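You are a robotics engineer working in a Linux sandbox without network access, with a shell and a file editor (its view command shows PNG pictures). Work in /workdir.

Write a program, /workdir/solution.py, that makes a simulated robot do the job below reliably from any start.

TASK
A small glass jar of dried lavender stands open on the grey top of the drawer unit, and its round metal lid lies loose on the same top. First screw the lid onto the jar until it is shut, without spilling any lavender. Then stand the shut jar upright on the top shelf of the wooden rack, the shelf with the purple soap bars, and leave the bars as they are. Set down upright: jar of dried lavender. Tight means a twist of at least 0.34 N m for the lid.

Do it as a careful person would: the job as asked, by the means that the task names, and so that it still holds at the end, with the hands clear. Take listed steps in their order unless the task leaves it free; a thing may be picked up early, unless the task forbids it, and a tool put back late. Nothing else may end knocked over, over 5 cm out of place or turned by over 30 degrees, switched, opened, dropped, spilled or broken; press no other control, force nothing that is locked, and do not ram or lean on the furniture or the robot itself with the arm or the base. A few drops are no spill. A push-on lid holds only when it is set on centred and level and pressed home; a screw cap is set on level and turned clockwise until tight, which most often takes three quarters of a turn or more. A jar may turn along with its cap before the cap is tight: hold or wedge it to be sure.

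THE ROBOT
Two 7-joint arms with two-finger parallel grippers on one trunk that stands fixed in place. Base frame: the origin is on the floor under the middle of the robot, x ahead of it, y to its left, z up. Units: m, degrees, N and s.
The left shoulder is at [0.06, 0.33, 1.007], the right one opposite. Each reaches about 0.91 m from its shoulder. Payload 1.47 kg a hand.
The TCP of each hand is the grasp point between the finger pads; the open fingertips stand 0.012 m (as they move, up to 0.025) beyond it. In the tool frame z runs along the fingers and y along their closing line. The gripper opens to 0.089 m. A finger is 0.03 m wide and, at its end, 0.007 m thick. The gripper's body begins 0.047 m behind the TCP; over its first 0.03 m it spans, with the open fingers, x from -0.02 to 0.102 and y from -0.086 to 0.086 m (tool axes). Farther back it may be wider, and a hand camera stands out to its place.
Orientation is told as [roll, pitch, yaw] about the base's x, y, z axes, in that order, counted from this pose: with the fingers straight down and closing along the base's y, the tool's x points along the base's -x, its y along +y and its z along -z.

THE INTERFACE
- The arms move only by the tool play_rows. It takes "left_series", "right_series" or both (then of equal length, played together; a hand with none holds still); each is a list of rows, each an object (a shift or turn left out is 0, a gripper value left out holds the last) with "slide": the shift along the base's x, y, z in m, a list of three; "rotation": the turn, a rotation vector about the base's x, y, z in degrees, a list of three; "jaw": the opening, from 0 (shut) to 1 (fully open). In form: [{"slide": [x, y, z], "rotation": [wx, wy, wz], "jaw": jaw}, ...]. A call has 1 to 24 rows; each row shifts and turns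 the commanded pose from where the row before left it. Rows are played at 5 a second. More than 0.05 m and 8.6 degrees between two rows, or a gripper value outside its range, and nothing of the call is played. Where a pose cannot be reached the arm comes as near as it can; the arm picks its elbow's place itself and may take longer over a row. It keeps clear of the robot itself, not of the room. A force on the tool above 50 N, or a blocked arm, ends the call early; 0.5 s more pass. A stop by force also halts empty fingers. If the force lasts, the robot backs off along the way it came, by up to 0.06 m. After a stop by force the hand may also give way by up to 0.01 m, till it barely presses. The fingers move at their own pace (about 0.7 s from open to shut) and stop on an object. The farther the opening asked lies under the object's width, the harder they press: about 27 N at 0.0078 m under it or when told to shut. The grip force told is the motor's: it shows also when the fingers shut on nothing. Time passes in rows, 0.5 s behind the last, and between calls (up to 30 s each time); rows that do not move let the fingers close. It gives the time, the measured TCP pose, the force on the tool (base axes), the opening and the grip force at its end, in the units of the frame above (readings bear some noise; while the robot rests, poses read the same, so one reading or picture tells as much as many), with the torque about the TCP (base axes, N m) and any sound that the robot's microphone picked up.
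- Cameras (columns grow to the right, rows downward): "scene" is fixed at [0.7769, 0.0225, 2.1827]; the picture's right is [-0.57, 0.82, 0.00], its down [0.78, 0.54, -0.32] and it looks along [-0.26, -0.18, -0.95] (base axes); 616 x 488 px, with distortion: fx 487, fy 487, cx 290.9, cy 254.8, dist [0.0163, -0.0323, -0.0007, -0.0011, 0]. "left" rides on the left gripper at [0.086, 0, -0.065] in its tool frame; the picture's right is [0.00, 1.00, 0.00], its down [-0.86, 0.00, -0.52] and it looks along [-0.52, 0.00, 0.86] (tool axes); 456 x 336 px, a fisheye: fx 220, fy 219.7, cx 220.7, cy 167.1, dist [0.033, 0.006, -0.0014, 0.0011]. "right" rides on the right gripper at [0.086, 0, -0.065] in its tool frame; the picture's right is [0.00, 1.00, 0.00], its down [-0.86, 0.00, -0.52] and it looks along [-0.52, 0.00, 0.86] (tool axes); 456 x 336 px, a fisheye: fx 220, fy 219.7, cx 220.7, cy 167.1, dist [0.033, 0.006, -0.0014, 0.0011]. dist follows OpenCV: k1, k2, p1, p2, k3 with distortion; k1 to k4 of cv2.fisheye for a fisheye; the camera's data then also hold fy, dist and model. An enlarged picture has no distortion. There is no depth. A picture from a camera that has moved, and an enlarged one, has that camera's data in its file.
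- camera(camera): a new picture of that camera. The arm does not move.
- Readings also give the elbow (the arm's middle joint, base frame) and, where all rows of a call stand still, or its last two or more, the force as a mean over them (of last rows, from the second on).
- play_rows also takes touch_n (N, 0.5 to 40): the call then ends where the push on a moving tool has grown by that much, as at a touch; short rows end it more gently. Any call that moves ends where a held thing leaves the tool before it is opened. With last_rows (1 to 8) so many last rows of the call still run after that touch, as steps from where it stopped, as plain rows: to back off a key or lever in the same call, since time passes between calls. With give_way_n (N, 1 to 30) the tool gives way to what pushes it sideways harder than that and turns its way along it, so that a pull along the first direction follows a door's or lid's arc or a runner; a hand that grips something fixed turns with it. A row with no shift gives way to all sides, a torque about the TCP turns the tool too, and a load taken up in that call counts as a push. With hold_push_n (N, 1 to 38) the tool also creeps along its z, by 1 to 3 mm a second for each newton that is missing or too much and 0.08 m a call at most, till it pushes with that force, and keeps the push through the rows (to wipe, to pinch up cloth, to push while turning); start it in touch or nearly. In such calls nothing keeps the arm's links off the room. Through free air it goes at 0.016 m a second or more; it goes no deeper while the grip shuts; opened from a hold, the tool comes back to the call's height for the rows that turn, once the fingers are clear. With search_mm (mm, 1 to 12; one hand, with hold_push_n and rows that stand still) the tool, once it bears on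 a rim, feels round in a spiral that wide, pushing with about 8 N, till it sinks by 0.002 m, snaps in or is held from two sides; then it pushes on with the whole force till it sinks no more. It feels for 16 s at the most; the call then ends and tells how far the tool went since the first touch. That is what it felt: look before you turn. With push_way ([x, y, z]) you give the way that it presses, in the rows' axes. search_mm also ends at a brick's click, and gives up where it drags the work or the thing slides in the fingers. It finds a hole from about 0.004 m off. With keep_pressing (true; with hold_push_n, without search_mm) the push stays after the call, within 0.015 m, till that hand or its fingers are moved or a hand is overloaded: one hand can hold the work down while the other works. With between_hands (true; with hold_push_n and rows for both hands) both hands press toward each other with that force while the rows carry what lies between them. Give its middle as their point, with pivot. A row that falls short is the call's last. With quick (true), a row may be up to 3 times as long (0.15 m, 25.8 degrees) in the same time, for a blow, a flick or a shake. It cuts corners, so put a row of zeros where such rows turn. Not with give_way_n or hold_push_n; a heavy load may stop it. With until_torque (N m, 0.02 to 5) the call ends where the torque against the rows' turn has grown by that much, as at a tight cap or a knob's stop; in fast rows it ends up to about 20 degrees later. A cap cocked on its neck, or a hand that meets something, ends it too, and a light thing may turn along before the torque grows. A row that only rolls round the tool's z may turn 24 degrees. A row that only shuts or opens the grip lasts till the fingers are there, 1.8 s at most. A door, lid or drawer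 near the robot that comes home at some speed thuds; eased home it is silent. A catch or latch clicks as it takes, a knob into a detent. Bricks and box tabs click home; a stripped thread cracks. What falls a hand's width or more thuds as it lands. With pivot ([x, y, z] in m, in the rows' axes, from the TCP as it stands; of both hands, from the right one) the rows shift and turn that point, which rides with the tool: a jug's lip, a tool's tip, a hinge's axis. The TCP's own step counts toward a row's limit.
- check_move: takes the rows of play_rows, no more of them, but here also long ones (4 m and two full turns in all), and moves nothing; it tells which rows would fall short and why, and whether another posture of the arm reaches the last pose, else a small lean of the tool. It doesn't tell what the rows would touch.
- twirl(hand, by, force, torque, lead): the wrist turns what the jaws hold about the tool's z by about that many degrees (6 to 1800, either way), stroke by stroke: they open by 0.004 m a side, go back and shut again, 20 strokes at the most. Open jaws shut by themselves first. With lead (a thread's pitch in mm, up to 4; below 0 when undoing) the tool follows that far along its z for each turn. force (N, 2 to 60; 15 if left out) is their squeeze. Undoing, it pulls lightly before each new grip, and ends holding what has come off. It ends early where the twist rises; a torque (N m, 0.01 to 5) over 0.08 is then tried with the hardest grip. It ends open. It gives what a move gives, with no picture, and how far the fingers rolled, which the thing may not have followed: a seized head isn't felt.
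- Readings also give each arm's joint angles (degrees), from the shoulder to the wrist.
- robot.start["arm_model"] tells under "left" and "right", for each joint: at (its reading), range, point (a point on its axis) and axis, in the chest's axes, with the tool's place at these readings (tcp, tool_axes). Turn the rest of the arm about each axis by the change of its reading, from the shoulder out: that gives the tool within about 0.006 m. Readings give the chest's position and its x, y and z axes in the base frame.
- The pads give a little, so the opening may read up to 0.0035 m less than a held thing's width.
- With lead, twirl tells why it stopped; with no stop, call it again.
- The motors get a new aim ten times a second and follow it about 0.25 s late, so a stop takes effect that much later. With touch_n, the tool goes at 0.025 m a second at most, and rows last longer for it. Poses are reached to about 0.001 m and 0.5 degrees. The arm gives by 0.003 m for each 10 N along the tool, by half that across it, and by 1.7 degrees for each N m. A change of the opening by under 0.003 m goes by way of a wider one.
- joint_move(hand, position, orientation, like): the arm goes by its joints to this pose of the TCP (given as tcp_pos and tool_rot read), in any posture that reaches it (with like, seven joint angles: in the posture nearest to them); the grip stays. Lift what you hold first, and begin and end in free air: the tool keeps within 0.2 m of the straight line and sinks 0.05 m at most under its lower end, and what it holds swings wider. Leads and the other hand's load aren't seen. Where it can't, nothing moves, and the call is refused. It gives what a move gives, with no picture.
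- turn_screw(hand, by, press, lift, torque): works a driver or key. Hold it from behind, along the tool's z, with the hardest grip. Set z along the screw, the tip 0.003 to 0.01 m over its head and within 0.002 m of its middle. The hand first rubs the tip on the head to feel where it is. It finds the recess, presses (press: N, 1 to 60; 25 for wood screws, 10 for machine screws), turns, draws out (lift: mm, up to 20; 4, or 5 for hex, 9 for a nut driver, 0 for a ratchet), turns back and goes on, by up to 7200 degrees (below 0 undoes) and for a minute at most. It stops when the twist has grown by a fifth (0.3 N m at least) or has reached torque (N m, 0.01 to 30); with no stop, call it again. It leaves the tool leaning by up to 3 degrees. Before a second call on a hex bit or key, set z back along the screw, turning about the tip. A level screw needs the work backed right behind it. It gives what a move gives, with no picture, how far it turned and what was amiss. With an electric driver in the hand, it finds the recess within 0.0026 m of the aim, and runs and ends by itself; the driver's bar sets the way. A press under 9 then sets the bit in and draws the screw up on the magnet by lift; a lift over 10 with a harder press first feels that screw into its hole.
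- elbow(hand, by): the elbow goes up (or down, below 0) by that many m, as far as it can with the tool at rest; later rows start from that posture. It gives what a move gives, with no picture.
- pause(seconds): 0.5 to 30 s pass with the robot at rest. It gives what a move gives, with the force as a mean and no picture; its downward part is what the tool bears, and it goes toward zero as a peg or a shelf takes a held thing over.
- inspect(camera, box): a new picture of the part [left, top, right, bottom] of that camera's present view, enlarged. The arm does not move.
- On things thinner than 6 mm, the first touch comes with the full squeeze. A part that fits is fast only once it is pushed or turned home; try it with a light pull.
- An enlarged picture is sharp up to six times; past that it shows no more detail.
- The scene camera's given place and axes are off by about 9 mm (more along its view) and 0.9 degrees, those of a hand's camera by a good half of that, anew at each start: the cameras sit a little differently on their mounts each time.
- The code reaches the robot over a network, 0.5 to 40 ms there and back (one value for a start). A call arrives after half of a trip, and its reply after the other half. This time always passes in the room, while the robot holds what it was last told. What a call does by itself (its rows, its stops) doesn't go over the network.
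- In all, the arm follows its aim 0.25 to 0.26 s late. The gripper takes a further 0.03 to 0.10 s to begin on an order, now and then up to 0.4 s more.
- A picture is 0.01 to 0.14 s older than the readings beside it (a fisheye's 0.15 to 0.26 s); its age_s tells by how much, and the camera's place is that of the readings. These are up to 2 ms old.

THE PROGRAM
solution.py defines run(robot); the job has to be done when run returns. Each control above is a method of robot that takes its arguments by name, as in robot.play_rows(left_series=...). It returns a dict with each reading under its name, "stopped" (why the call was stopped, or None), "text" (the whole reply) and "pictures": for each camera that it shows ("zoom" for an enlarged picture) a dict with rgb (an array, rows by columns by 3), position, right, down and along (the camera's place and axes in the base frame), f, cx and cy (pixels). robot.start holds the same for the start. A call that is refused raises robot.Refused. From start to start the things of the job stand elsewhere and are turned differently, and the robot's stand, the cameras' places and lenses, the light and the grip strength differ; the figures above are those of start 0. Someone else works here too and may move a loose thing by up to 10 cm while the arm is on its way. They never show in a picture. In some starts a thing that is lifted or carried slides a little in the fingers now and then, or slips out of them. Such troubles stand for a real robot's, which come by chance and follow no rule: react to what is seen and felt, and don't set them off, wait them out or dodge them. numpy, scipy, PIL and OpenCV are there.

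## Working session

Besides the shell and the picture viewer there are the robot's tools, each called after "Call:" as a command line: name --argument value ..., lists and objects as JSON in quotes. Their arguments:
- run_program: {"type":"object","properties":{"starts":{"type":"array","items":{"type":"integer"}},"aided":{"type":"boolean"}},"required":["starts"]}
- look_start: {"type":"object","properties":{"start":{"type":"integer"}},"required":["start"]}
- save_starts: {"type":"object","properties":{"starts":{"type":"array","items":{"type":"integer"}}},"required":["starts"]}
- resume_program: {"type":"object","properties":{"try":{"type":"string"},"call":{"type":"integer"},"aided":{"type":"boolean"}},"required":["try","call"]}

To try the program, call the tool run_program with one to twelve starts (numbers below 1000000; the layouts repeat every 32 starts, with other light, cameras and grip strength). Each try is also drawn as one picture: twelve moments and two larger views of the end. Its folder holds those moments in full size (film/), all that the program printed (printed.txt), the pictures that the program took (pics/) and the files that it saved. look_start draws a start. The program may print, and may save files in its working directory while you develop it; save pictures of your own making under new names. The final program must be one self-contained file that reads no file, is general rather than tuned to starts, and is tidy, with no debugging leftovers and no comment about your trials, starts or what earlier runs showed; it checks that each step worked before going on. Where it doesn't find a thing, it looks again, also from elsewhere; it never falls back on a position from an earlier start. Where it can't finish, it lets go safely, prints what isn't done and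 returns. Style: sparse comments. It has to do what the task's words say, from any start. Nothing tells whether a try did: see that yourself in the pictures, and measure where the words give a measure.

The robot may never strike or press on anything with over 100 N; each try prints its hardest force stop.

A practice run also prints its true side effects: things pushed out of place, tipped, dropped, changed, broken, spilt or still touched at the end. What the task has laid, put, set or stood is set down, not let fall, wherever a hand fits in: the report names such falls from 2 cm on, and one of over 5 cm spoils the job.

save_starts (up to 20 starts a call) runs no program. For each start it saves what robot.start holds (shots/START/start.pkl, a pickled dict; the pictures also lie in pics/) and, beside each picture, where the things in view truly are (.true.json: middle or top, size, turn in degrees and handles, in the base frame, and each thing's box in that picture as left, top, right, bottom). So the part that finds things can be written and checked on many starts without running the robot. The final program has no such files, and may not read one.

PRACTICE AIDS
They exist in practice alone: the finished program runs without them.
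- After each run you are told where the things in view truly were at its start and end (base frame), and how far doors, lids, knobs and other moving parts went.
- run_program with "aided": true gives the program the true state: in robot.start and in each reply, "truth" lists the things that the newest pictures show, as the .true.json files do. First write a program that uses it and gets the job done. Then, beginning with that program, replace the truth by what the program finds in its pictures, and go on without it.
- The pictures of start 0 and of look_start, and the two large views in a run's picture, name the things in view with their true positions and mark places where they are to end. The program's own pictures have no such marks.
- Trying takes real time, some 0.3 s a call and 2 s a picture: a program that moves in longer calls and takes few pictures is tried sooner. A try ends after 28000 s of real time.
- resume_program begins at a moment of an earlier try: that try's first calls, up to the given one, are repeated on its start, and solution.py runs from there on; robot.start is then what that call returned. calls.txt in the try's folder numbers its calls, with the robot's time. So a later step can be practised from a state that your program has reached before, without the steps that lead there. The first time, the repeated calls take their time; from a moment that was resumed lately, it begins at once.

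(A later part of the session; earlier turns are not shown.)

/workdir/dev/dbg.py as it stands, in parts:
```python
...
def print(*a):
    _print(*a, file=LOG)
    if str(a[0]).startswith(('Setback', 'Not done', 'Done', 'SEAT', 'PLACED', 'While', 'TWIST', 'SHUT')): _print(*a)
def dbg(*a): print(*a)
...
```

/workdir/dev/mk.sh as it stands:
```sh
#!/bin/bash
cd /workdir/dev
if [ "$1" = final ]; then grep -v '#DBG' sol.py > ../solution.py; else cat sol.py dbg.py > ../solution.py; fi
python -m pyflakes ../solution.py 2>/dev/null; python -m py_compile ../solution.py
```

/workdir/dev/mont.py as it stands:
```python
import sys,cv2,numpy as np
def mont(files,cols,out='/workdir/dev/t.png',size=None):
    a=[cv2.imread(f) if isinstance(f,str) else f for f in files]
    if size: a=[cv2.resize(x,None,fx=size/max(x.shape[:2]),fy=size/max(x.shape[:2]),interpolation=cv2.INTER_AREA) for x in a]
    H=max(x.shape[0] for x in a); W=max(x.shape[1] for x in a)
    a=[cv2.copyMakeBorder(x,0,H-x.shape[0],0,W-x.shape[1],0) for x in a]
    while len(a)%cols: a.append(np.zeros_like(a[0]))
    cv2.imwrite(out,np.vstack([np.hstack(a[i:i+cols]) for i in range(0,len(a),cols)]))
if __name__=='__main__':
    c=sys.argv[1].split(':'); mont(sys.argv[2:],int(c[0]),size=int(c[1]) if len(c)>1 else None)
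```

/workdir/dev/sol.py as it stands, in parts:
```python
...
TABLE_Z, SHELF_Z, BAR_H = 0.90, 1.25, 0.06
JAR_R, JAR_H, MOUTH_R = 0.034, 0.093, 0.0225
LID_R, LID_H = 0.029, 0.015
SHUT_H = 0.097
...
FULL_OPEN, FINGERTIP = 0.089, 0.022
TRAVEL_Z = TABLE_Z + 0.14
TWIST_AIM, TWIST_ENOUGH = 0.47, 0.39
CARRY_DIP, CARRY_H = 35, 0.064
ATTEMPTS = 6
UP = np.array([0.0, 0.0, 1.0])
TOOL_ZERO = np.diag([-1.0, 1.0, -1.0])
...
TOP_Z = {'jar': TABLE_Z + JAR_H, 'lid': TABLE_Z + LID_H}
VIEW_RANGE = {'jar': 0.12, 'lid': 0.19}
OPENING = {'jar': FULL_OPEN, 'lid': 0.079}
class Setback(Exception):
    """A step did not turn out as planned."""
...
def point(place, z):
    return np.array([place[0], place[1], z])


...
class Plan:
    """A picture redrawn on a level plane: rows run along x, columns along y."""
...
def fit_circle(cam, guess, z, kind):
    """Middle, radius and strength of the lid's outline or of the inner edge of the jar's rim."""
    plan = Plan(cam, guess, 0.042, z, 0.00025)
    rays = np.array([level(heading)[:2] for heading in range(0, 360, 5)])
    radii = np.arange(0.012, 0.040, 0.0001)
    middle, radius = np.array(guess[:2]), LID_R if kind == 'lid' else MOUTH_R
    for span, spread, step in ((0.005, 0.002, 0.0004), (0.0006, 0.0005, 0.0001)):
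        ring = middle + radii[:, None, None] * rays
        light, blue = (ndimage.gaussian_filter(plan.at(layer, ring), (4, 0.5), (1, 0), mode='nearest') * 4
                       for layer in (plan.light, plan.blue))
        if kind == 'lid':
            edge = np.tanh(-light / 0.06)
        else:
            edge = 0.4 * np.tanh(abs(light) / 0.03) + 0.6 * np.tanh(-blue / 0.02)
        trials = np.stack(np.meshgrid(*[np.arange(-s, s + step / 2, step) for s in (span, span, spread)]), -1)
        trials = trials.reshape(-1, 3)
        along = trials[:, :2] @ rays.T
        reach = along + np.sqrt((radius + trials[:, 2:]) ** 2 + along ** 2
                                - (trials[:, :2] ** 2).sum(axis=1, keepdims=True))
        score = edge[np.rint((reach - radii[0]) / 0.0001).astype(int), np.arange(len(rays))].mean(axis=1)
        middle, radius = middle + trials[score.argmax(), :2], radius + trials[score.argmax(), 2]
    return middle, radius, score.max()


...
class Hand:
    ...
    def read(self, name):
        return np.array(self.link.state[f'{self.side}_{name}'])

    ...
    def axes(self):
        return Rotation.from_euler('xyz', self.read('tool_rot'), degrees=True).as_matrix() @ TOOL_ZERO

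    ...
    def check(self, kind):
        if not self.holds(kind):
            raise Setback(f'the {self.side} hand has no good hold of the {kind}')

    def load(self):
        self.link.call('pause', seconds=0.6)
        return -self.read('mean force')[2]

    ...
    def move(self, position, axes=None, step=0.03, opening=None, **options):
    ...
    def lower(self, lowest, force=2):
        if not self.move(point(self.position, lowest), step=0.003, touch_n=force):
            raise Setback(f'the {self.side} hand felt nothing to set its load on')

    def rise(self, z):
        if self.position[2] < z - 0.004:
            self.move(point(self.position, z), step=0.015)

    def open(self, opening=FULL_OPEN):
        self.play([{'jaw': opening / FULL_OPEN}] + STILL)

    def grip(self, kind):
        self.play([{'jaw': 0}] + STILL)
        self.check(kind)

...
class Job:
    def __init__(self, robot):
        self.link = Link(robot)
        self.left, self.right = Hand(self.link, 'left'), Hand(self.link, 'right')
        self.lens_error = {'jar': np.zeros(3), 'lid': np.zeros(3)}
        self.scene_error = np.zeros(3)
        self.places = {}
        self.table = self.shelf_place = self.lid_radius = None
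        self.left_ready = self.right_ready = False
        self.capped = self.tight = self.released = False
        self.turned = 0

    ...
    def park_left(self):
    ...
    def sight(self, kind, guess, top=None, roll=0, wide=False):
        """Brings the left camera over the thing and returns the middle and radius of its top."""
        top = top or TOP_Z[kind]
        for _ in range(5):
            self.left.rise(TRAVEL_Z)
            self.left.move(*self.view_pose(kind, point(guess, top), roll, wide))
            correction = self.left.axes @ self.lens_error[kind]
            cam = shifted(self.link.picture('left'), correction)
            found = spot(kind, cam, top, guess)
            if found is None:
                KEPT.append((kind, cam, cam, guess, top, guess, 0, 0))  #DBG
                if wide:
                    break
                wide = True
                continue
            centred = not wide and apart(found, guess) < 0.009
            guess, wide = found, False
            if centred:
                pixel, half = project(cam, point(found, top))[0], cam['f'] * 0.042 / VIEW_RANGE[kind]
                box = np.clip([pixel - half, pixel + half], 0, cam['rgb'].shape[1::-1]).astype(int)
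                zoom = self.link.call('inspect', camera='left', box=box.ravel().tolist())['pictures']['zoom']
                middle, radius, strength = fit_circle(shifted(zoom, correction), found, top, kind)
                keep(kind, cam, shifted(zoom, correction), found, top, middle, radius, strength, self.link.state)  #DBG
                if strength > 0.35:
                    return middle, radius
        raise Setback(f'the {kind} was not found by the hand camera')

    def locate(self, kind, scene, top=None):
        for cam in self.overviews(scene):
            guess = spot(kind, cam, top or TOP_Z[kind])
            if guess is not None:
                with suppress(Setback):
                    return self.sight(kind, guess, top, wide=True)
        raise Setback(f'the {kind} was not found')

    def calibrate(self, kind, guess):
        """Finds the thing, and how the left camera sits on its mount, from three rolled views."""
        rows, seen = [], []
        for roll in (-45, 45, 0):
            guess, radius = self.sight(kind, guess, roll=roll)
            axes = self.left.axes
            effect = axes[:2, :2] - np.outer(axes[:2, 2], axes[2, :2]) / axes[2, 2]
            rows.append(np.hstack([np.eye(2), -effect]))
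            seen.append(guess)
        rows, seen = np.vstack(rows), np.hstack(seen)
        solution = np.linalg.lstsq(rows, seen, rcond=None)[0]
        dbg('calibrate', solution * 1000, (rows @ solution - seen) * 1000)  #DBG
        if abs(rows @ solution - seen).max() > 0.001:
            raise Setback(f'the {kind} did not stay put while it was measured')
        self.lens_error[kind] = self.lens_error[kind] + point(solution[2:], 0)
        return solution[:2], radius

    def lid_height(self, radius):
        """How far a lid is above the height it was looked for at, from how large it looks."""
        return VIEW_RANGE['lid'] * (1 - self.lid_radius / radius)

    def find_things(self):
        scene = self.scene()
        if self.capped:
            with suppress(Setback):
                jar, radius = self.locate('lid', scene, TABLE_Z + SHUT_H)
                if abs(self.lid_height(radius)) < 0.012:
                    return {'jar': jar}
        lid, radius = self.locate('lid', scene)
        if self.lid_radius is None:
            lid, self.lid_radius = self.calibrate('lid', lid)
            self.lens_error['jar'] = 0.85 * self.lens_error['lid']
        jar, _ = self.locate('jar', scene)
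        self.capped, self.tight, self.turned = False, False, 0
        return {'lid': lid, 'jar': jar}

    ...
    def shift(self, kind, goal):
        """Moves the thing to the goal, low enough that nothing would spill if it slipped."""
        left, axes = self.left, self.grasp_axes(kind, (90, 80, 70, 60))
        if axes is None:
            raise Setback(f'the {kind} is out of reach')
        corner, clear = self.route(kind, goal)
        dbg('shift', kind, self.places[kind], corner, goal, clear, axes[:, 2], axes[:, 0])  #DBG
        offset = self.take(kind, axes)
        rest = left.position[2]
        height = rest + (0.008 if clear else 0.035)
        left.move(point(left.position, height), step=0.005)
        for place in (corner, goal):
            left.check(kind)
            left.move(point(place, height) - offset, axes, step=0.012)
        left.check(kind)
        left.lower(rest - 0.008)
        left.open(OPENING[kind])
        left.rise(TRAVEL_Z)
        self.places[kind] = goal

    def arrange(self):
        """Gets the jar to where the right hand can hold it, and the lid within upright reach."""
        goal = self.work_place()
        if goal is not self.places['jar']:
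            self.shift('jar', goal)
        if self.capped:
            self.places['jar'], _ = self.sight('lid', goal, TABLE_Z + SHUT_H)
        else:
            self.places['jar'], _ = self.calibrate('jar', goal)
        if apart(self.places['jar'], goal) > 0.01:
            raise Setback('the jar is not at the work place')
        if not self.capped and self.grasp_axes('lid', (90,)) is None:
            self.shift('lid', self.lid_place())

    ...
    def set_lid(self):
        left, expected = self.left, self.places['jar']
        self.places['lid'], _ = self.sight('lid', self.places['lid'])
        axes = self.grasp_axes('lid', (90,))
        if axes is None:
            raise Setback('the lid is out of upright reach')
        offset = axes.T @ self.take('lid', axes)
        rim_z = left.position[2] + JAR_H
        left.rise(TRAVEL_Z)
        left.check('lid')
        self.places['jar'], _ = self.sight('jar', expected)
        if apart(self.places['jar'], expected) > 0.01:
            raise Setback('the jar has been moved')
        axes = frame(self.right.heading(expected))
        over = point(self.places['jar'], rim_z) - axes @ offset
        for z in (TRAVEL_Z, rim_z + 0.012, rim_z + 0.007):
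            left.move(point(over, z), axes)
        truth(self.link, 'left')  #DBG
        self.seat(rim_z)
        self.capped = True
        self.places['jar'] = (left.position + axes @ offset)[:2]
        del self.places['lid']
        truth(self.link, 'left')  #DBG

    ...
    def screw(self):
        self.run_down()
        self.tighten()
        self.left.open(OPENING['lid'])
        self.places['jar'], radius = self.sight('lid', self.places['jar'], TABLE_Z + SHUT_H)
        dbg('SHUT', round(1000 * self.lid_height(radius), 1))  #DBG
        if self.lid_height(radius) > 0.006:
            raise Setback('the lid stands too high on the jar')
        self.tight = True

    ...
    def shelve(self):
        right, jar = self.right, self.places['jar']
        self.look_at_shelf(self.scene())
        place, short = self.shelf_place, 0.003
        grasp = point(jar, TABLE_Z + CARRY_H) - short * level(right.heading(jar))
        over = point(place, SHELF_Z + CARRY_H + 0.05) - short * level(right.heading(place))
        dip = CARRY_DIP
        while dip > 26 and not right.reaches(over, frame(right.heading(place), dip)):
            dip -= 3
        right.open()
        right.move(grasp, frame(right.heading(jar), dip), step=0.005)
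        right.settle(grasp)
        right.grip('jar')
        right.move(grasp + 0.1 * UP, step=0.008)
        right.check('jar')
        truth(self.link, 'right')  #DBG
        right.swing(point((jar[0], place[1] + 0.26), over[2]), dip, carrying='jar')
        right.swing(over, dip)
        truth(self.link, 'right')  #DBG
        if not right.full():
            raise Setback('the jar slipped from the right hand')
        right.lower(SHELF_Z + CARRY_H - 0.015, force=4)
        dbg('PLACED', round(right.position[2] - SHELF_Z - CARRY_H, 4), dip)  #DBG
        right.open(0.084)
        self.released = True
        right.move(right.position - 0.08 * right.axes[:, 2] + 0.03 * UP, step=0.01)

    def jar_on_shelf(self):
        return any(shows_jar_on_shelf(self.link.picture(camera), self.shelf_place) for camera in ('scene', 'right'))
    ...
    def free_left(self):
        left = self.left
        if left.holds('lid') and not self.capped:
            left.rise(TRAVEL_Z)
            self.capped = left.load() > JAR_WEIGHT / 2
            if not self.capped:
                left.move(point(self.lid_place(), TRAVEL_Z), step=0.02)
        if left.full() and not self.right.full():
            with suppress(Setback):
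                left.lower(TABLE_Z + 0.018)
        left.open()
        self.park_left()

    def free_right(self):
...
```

View /workdir/dev/t.png

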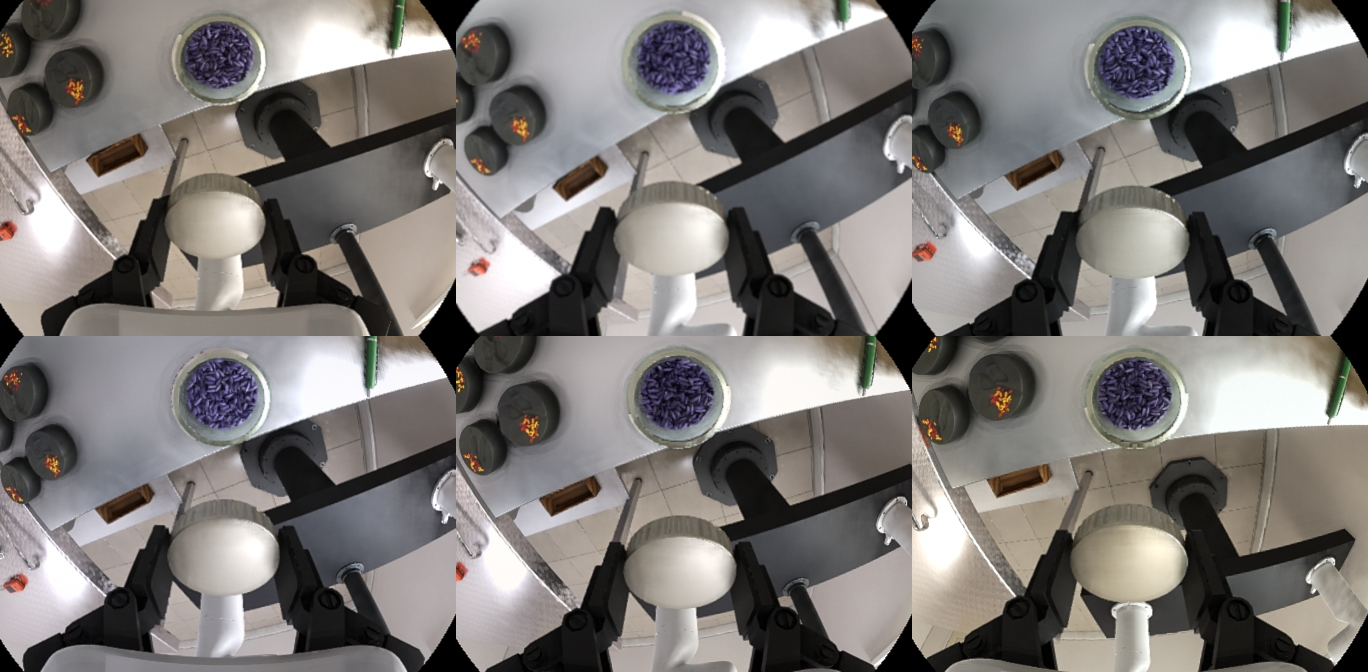

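```bash
cd /workdir; cat > solution.py <<'EOF'
def run(robot):
    def show(tag):
        r = robot.camera(camera='left')
        for t in r.get('truth') or []:
            if t['name'].startswith('jar'): print(tag, t['centre'], t['yaw'], t['tilt'], t['foot_top_z'])
    show('held')
    r = robot.play_rows(left_series=[{'jaw': 1}, {}, {}]); show('open')
    r = robot.play_rows(left_series=[{'slide': [0, 0, 0.012]}] * 5 + [{}, {}]); show('up')
    print(robot.start['arm_model']['left']['range'] if 'arm_model' in robot.start else '')
EOF
python - <<'EOF'
import pickle
print(pickle.load(open('/workdir/shots/0/start.pkl','rb'))['arm_model']['left']['range'])
EOF
```

```text
[[-175.0, 175.0], [-116.0, 118.0], [-175.0, 175.0], [-3.0, 181.0], [-175.0, 175.0], [-95.0, 178.0], [-175.0, 175.0]]
```

Call:
resume_program --try "021_start205" --call 36 --aided true

```text
start 205: the program ran to its end; ended at 51 s after 5 calls; force stops 0; side effects: none; picture: runs/022_start205/film.png
truly, at the start (base frame, m): jar of lavender middle [0.664, 0.182, 0.946], turned -138.0 degrees; top shelf of the curing rack top [0.69, -0.325, 1.25], turned -90.0 degrees; lavender soap bar middle [0.502, -0.36, 1.281], turned -95.0 degrees; lavender soap bar middle [0.573, -0.361, 1.281], turned -90.0 degrees; charcoal swirl soap bar middle [0.506, -0.358, 1.031], turned -91.0 degrees; charcoal swirl soap bar middle [0.5, -0.247, 1.031], turned -92.0 degrees; charcoal swirl soap bar middle [0.58, -0.36, 1.031], turned -85.0 degrees; charcoal swirl soap bar middle [0.572, -0.247, 1.031], turned -84.0 degrees; lavender soap bar middle [0.647, -0.254, 1.281], turned -95.0 degrees; round charcoal soap middle [0.49, 0.346, 0.912], turned -20.0 degrees; round charcoal soap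 middle [0.49, 0.43, 0.912], turned -90.0 degrees; charcoal swirl soap bar middle [0.649, -0.254, 1.031], turned -87.0 degrees; round charcoal soap middle [0.57, 0.338, 0.912], turned 120.0 degrees; lavender soap bar middle [0.73, -0.36, 1.281], turned -90.0 degrees; lavender soap bar middle [0.726, -0.253, 1.281], turned -93.0 degrees; round charcoal soap middle [0.57, 0.422, 0.912], turned 50.0 degrees
truly, at the end (base frame, m): jar of lavender middle [0.447, 0.197, 0.946], turned -142.0 degrees; top shelf of the curing rack top [0.69, -0.325, 1.25], turned -90.0 degrees; lavender soap bar middle [0.502, -0.36, 1.281], turned -95.0 degrees; lid middle [0.57, 0.07, 0.907], turned -90.0 degrees; round charcoal soap middle [0.49, 0.346, 0.912], turned -20.0 degrees; round charcoal soap middle [0.57, 0.338, 0.912], turned 120.0 degrees; pen middle [0.47, -0.02, 0.905], turned -20.0 degrees; lavender soap bar middle [0.573, -0.361, 1.281], turned -90.0 degrees; charcoal swirl soap bar middle [0.506, -0.358, 1.031], turned -91.0 degrees; charcoal swirl soap bar middle [0.5, -0.247, 1.031], turned -92.0 degrees; round charcoal soap middle [0.49, 0.43, 0.912], turned -90.0 degrees; rubber stamp middle [0.62, -0.03, 0.939], turned -90.0 degrees; round charcoal soap middle [0.57, 0.422, 0.912], turned 50.0 degrees; top base unit drawer middle [0.637, 0.17, 0.779], slid to 0.0 (shut 0.0, open 0.475); charcoal swirl soap bar middle [0.58, -0.36, 1.031], turned -85.0 degrees; charcoal swirl soap bar middle [0.572, -0.247, 1.031], turned -84.0 degrees
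truly, parts that move: top base unit drawer slides from 0 (shut) to 475 (open) mm: 0 at the start, 0 to 0 on the way, 0 at the end
held [0.452, 0.18, 0.947] -141.0 1 [0.9, 0.994]
open [0.449, 0.193, 0.95] -141.0 9 [0.897, 1.003]
up [0.447, 0.197, 0.946] -142.0 0 [0.9, 0.993]
[[-175.0, 175.0], [-116.0, 118.0], [-175.0, 175.0], [-3.0, 181.0], [-175.0, 175.0], [-95.0, 178.0], [-175.0, 175.0]]
```

```bash
cd /workdir/runs/022_start205; ls pics; python ../../dev/mont.py 3 $(ls pics/*left.png | tail -3)
```

```text
046_left.json
046_left.png
048_left.json
048_left.png
051_left.json
051_left.png
```

View /workdir/dev/t.png

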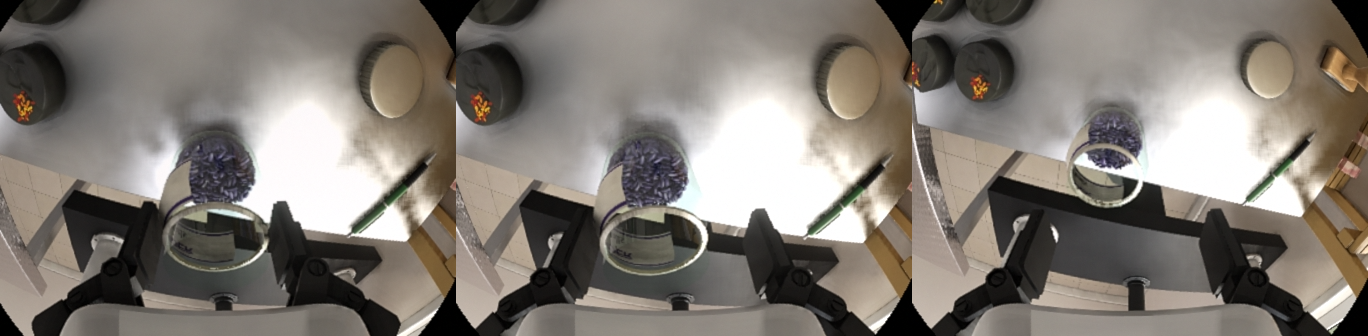

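```bash
cd /workdir/dev; python - <<'EOF'
s=open('sol.py').read()
def rep(a,b):
    global s
    assert s.count(a)==1,(s.count(a),a)
    s=s.replace(a,b)
rep("JAR_R, JAR_H, MOUTH_R = 0.034, 0.093, 0.0225","JAR_R, JAR_H = 0.034, 0.093")
rep("ATTEMPTS = 6","ATTEMPTS = 10")
rep("VIEW_RANGE = {","OUTLINE_R = {'jar': 0.0228, 'lid': 0.0286}\nOUTLINE_SPREAD = {'jar': 0.0008, 'lid': 0.0032}\nVIEW_RANGE = {")
rep("plan = Plan(cam, guess, 0.042, z, 0.00025)","plan = Plan(cam, guess, 0.043, z, 0.00025)")
rep("np.arange(0.012, 0.040, 0.0001)","np.arange(0.012, 0.042, 0.0001)")
rep("np.array(guess[:2]), LID_R if kind == 'lid' else MOUTH_R","np.array(guess[:2]), OUTLINE_R[kind]")
rep("((0.005, 0.002, 0.0004), (0.0006, 0.0005, 0.0001))","((0.005, OUTLINE_SPREAD[kind], 0.0004), (0.0006, 0.0005, 0.0001))")
rep('''    def calibrate(self, kind, guess):
        """Finds the thing, and how the left camera sits on its mount, from three rolled views."""
        rows, seen = [], []
        for roll in (-45, 45, 0):
            guess, radius = self.sight(kind, guess, roll=roll)
''','''    def calibrate(self, kind, guess, rolls):
        """Finds the thing, and how the left camera sits on its mount, from three rolled views."""
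        rows, seen, nearer = [], [], []
        for roll in rolls:
            guess, excess = self.sight(kind, guess, roll=roll)
            nearer.append(excess)
''')
rep('''        self.lens_error[kind] = self.lens_error[kind] + point(solution[2:], 0)
        return solution[:2], radius

    def lid_height(self, radius):
        """How far a lid is above the height it was looked for at, from how large it looks."""
        return VIEW_RANGE['lid'] * (1 - self.lid_radius / radius)
''','''        self.lens_error[kind] = self.lens_error[kind] + point(solution[2:], np.median(nearer))
        return solution[:2]
''')
rep('''"""Brings the left camera over the thing and returns the middle and radius of its top."""''',
    '''"""Looks down on the thing; gives its middle and, from its size, how much nearer it is than thought."""''')
rep('''                    return middle, radius
        raise Setback(f'the {kind} was not found by''','''                    return middle, VIEW_RANGE[kind] * (1 - OUTLINE_R[kind] / radius)
        raise Setback(f'the {kind} was not found by''')
rep('''                jar, radius = self.locate('lid', scene, TABLE_Z + SHUT_H)
                if abs(self.lid_height(radius)) < 0.012:
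                    return {'jar': jar}
        lid, radius = self.locate('lid', scene)
        if self.lid_radius is None:
            lid, self.lid_radius = self.calibrate('lid', lid)
            self.lens_error['jar'] = 0.85 * self.lens_error['lid']
''','''                jar, excess = self.locate('lid', scene, TABLE_Z + SHUT_H)
                if abs(excess) < 0.012:
                    return {'jar': jar}
        lid, _ = self.locate('lid', scene)
        if not self.calibrated:
            lid = self.calibrate('lid', lid, (-45, 45, 0))
            self.lens_error['jar'] = self.lens_error['lid'] * (0.85, 0.85, 1)
            self.calibrated = True
''')
rep("self.table = self.shelf_place = self.lid_radius = None","self.table = self.shelf_place = None")
rep("self.left_ready = self.right_ready = False","self.left_ready = self.right_ready = self.calibrated = False")
rep("self.places['jar'], _ = self.calibrate('jar', goal)","self.places['jar'] = self.calibrate('jar', goal, (0, SIDE_ROLL / 2, SIDE_ROLL))")
rep("self.sight('jar', expected)","self.sight('jar', expected, roll=SIDE_ROLL)")
rep("CARRY_DIP, CARRY_H = 35, 0.064\n","CARRY_DIP, CARRY_H = 35, 0.064\nSIDE_ROLL = 110  # keeps a held lid over the top while the camera is over the jar\n")
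rep('''        self.places['jar'], radius = self.sight('lid', self.places['jar'], TABLE_Z + SHUT_H)
        dbg('SHUT', round(1000 * self.lid_height(radius), 1))  #DBG
        if self.lid_height(radius) > 0.006:''','''        self.places['jar'], excess = self.sight('lid', self.places['jar'], TABLE_Z + SHUT_H)
        dbg('SHUT', round(1000 * excess, 1))  #DBG
        if excess > 0.006:''')
rep('''            left.move(point(place, height) - offset, axes, step=0.012)
        left.check(kind)
        left.lower(rest - 0.008)
        left.open(OPENING[kind])
        left.rise(TRAVEL_Z)
''','''            if left.move(point(place, height) - offset, axes, step=0.012, touch_n=2.5):
                raise Setback(f'the {kind} touched something while it was carried')
        left.check(kind)
        left.lower(rest - 0.008)
        left.release(TRAVEL_Z)
''')
rep('''    def grip(self, kind):
''','''    def release(self, clear_z):
        """Opens only a little and rises straight, so that the fingers drag nothing along."""
        self.open(min(self.read('grip_width') + 0.012, FULL_OPEN))
        self.rise(clear_z)

    def grip(self, kind):
''')
rep("        self.left.open(OPENING['lid'])\n","        self.left.release(TRAVEL_Z)\n")
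rep('''        right.open(0.084)
        self.released = True
        right.move(right.position - 0.08 * right.axes[:, 2] + 0.03 * UP, step=0.01)
''','''        self.released = True
        right.release(over[2])
        right.move(right.position - 0.07 * right.axes[:, 2], step=0.01)
''')
rep('''        left.open()
        self.park_left()
''','''        left.release(TRAVEL_Z)
        left.open()
        self.park_left()
''')
open('sol.py','w').write(s)
EOF
./mk.sh
cat > sm.py <<'EOF'
import sys,re,glob
for d in sorted(sum((glob.glob(f'/workdir/runs/{a}*') for a in sys.argv[1:]),[])):
    print('==',d.split('/')[-1]); last={}; call=''
    for l in open(d+'/log.txt'):
        if l[0].isdigit(): call=' '.join(l.split()[:4])
        m=re.match(r'\s+T (\w+) \[(.*?)\] yaw \S+ tilt (\d+)',l)
        if m:
            p=[float(v) for v in m[2].split(',')]
            if (m[1] in last and p[2]<0.96 and last[m[1]][2]<0.96 and max(abs(a-b) for a,b in zip(p,last[m[1]]))>0.004) or int(m[3])>1: print('  ',call,m[1],last.get(m[1]),'->',p,'tilt',m[3])
            last[m[1]]=p
        elif l.startswith(('Setback','While','shift','Not done')) or (l.startswith('   >') and 'asked' not in l): print('  ',call,l.strip()[:170])
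EOF
python sm.py 021
```

```text
== 021_start194
   24 p l 27.3 shift jar [0.6843 0.0876] [0.5886 0.1838] [0.453 0.16 ] True [ 0.1589  0.0701 -0.9848] [0.9011 0.3973 0.1736]
   35 p l 53.5 jar [0.682, 0.088, 0.946] -> [0.452, 0.16, 0.946] tilt 0
== 021_start196
   24 p l 25.3 shift jar [0.503 0.199] [0.447 0.2  ] [0.447 0.2  ] True [ 0. -0. -1.] [ 0.959  -0.2835  0.    ]
   35 p l 44.9 jar [0.502, 0.199, 0.946] -> [0.446, 0.201, 0.946] tilt 0
== 021_start198
   24 p l 27.2 shift jar [0.7299 0.0704] [0.6095 0.1752] [0.449 0.16 ] True [ 0.3129  0.1381 -0.9397] [0.8596 0.3795 0.342 ]
   37 p l 56.6 jar [0.728, 0.07, 0.946] -> [0.446, 0.158, 0.946] tilt 0
== 021_start199
   24 p l 26.5 shift jar [0.6694 0.1678] [0.451 0.17 ] [0.451 0.17 ] True [ 0. -0. -1.] [ 0.9663 -0.2573  0.    ]
   38 p l 53.8 jar [0.668, 0.167, 0.946] -> [0.45, 0.171, 0.946] tilt 0
== 021_start200
   24 p l 26.4 shift jar [0.6696 0.1282] [0.5603 0.1791] [0.451 0.15 ] True [ 0. -0. -1.] [ 0.9493 -0.3143  0.    ]
   37 p l 53.1 jar [0.669, 0.128, 0.946] -> [0.451, 0.15, 0.946] tilt 0
== 021_start203
   24 p l 26.2 shift jar [0.5097 0.181 ] [0.499 0.18 ] [0.499 0.18 ] True [ 0. -0. -1.] [ 0.9492 -0.3148  0.    ]
   36 p l 46.2 jar [0.508, 0.181, 0.946] -> [0.498, 0.18, 0.946] tilt 0
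== 021_start204
   32 p l 34.7 Setback: the jar did not stay put while it was measured.
== 021_start205
   26 p l 27.6 shift jar [0.6649 0.1823] [0.453 0.18 ] [0.453 0.18 ] True [ 0.  0. -1.] [0.9599 0.2802 0.    ]
   41 p l 55.0 jar [0.664, 0.182, 0.946] -> [0.447, 0.197, 0.946] tilt 0
   47 p l 60.7 Setback: the jar is not at the work place.
   182 j r 238.2 jar [0.446, 0.197, 1.046] -> [0.551, -0.233, 1.334] tilt 10
   182 j r 238.2 lid [0.446, 0.197, 1.089] -> [0.543, -0.234, 1.376] tilt 10
```

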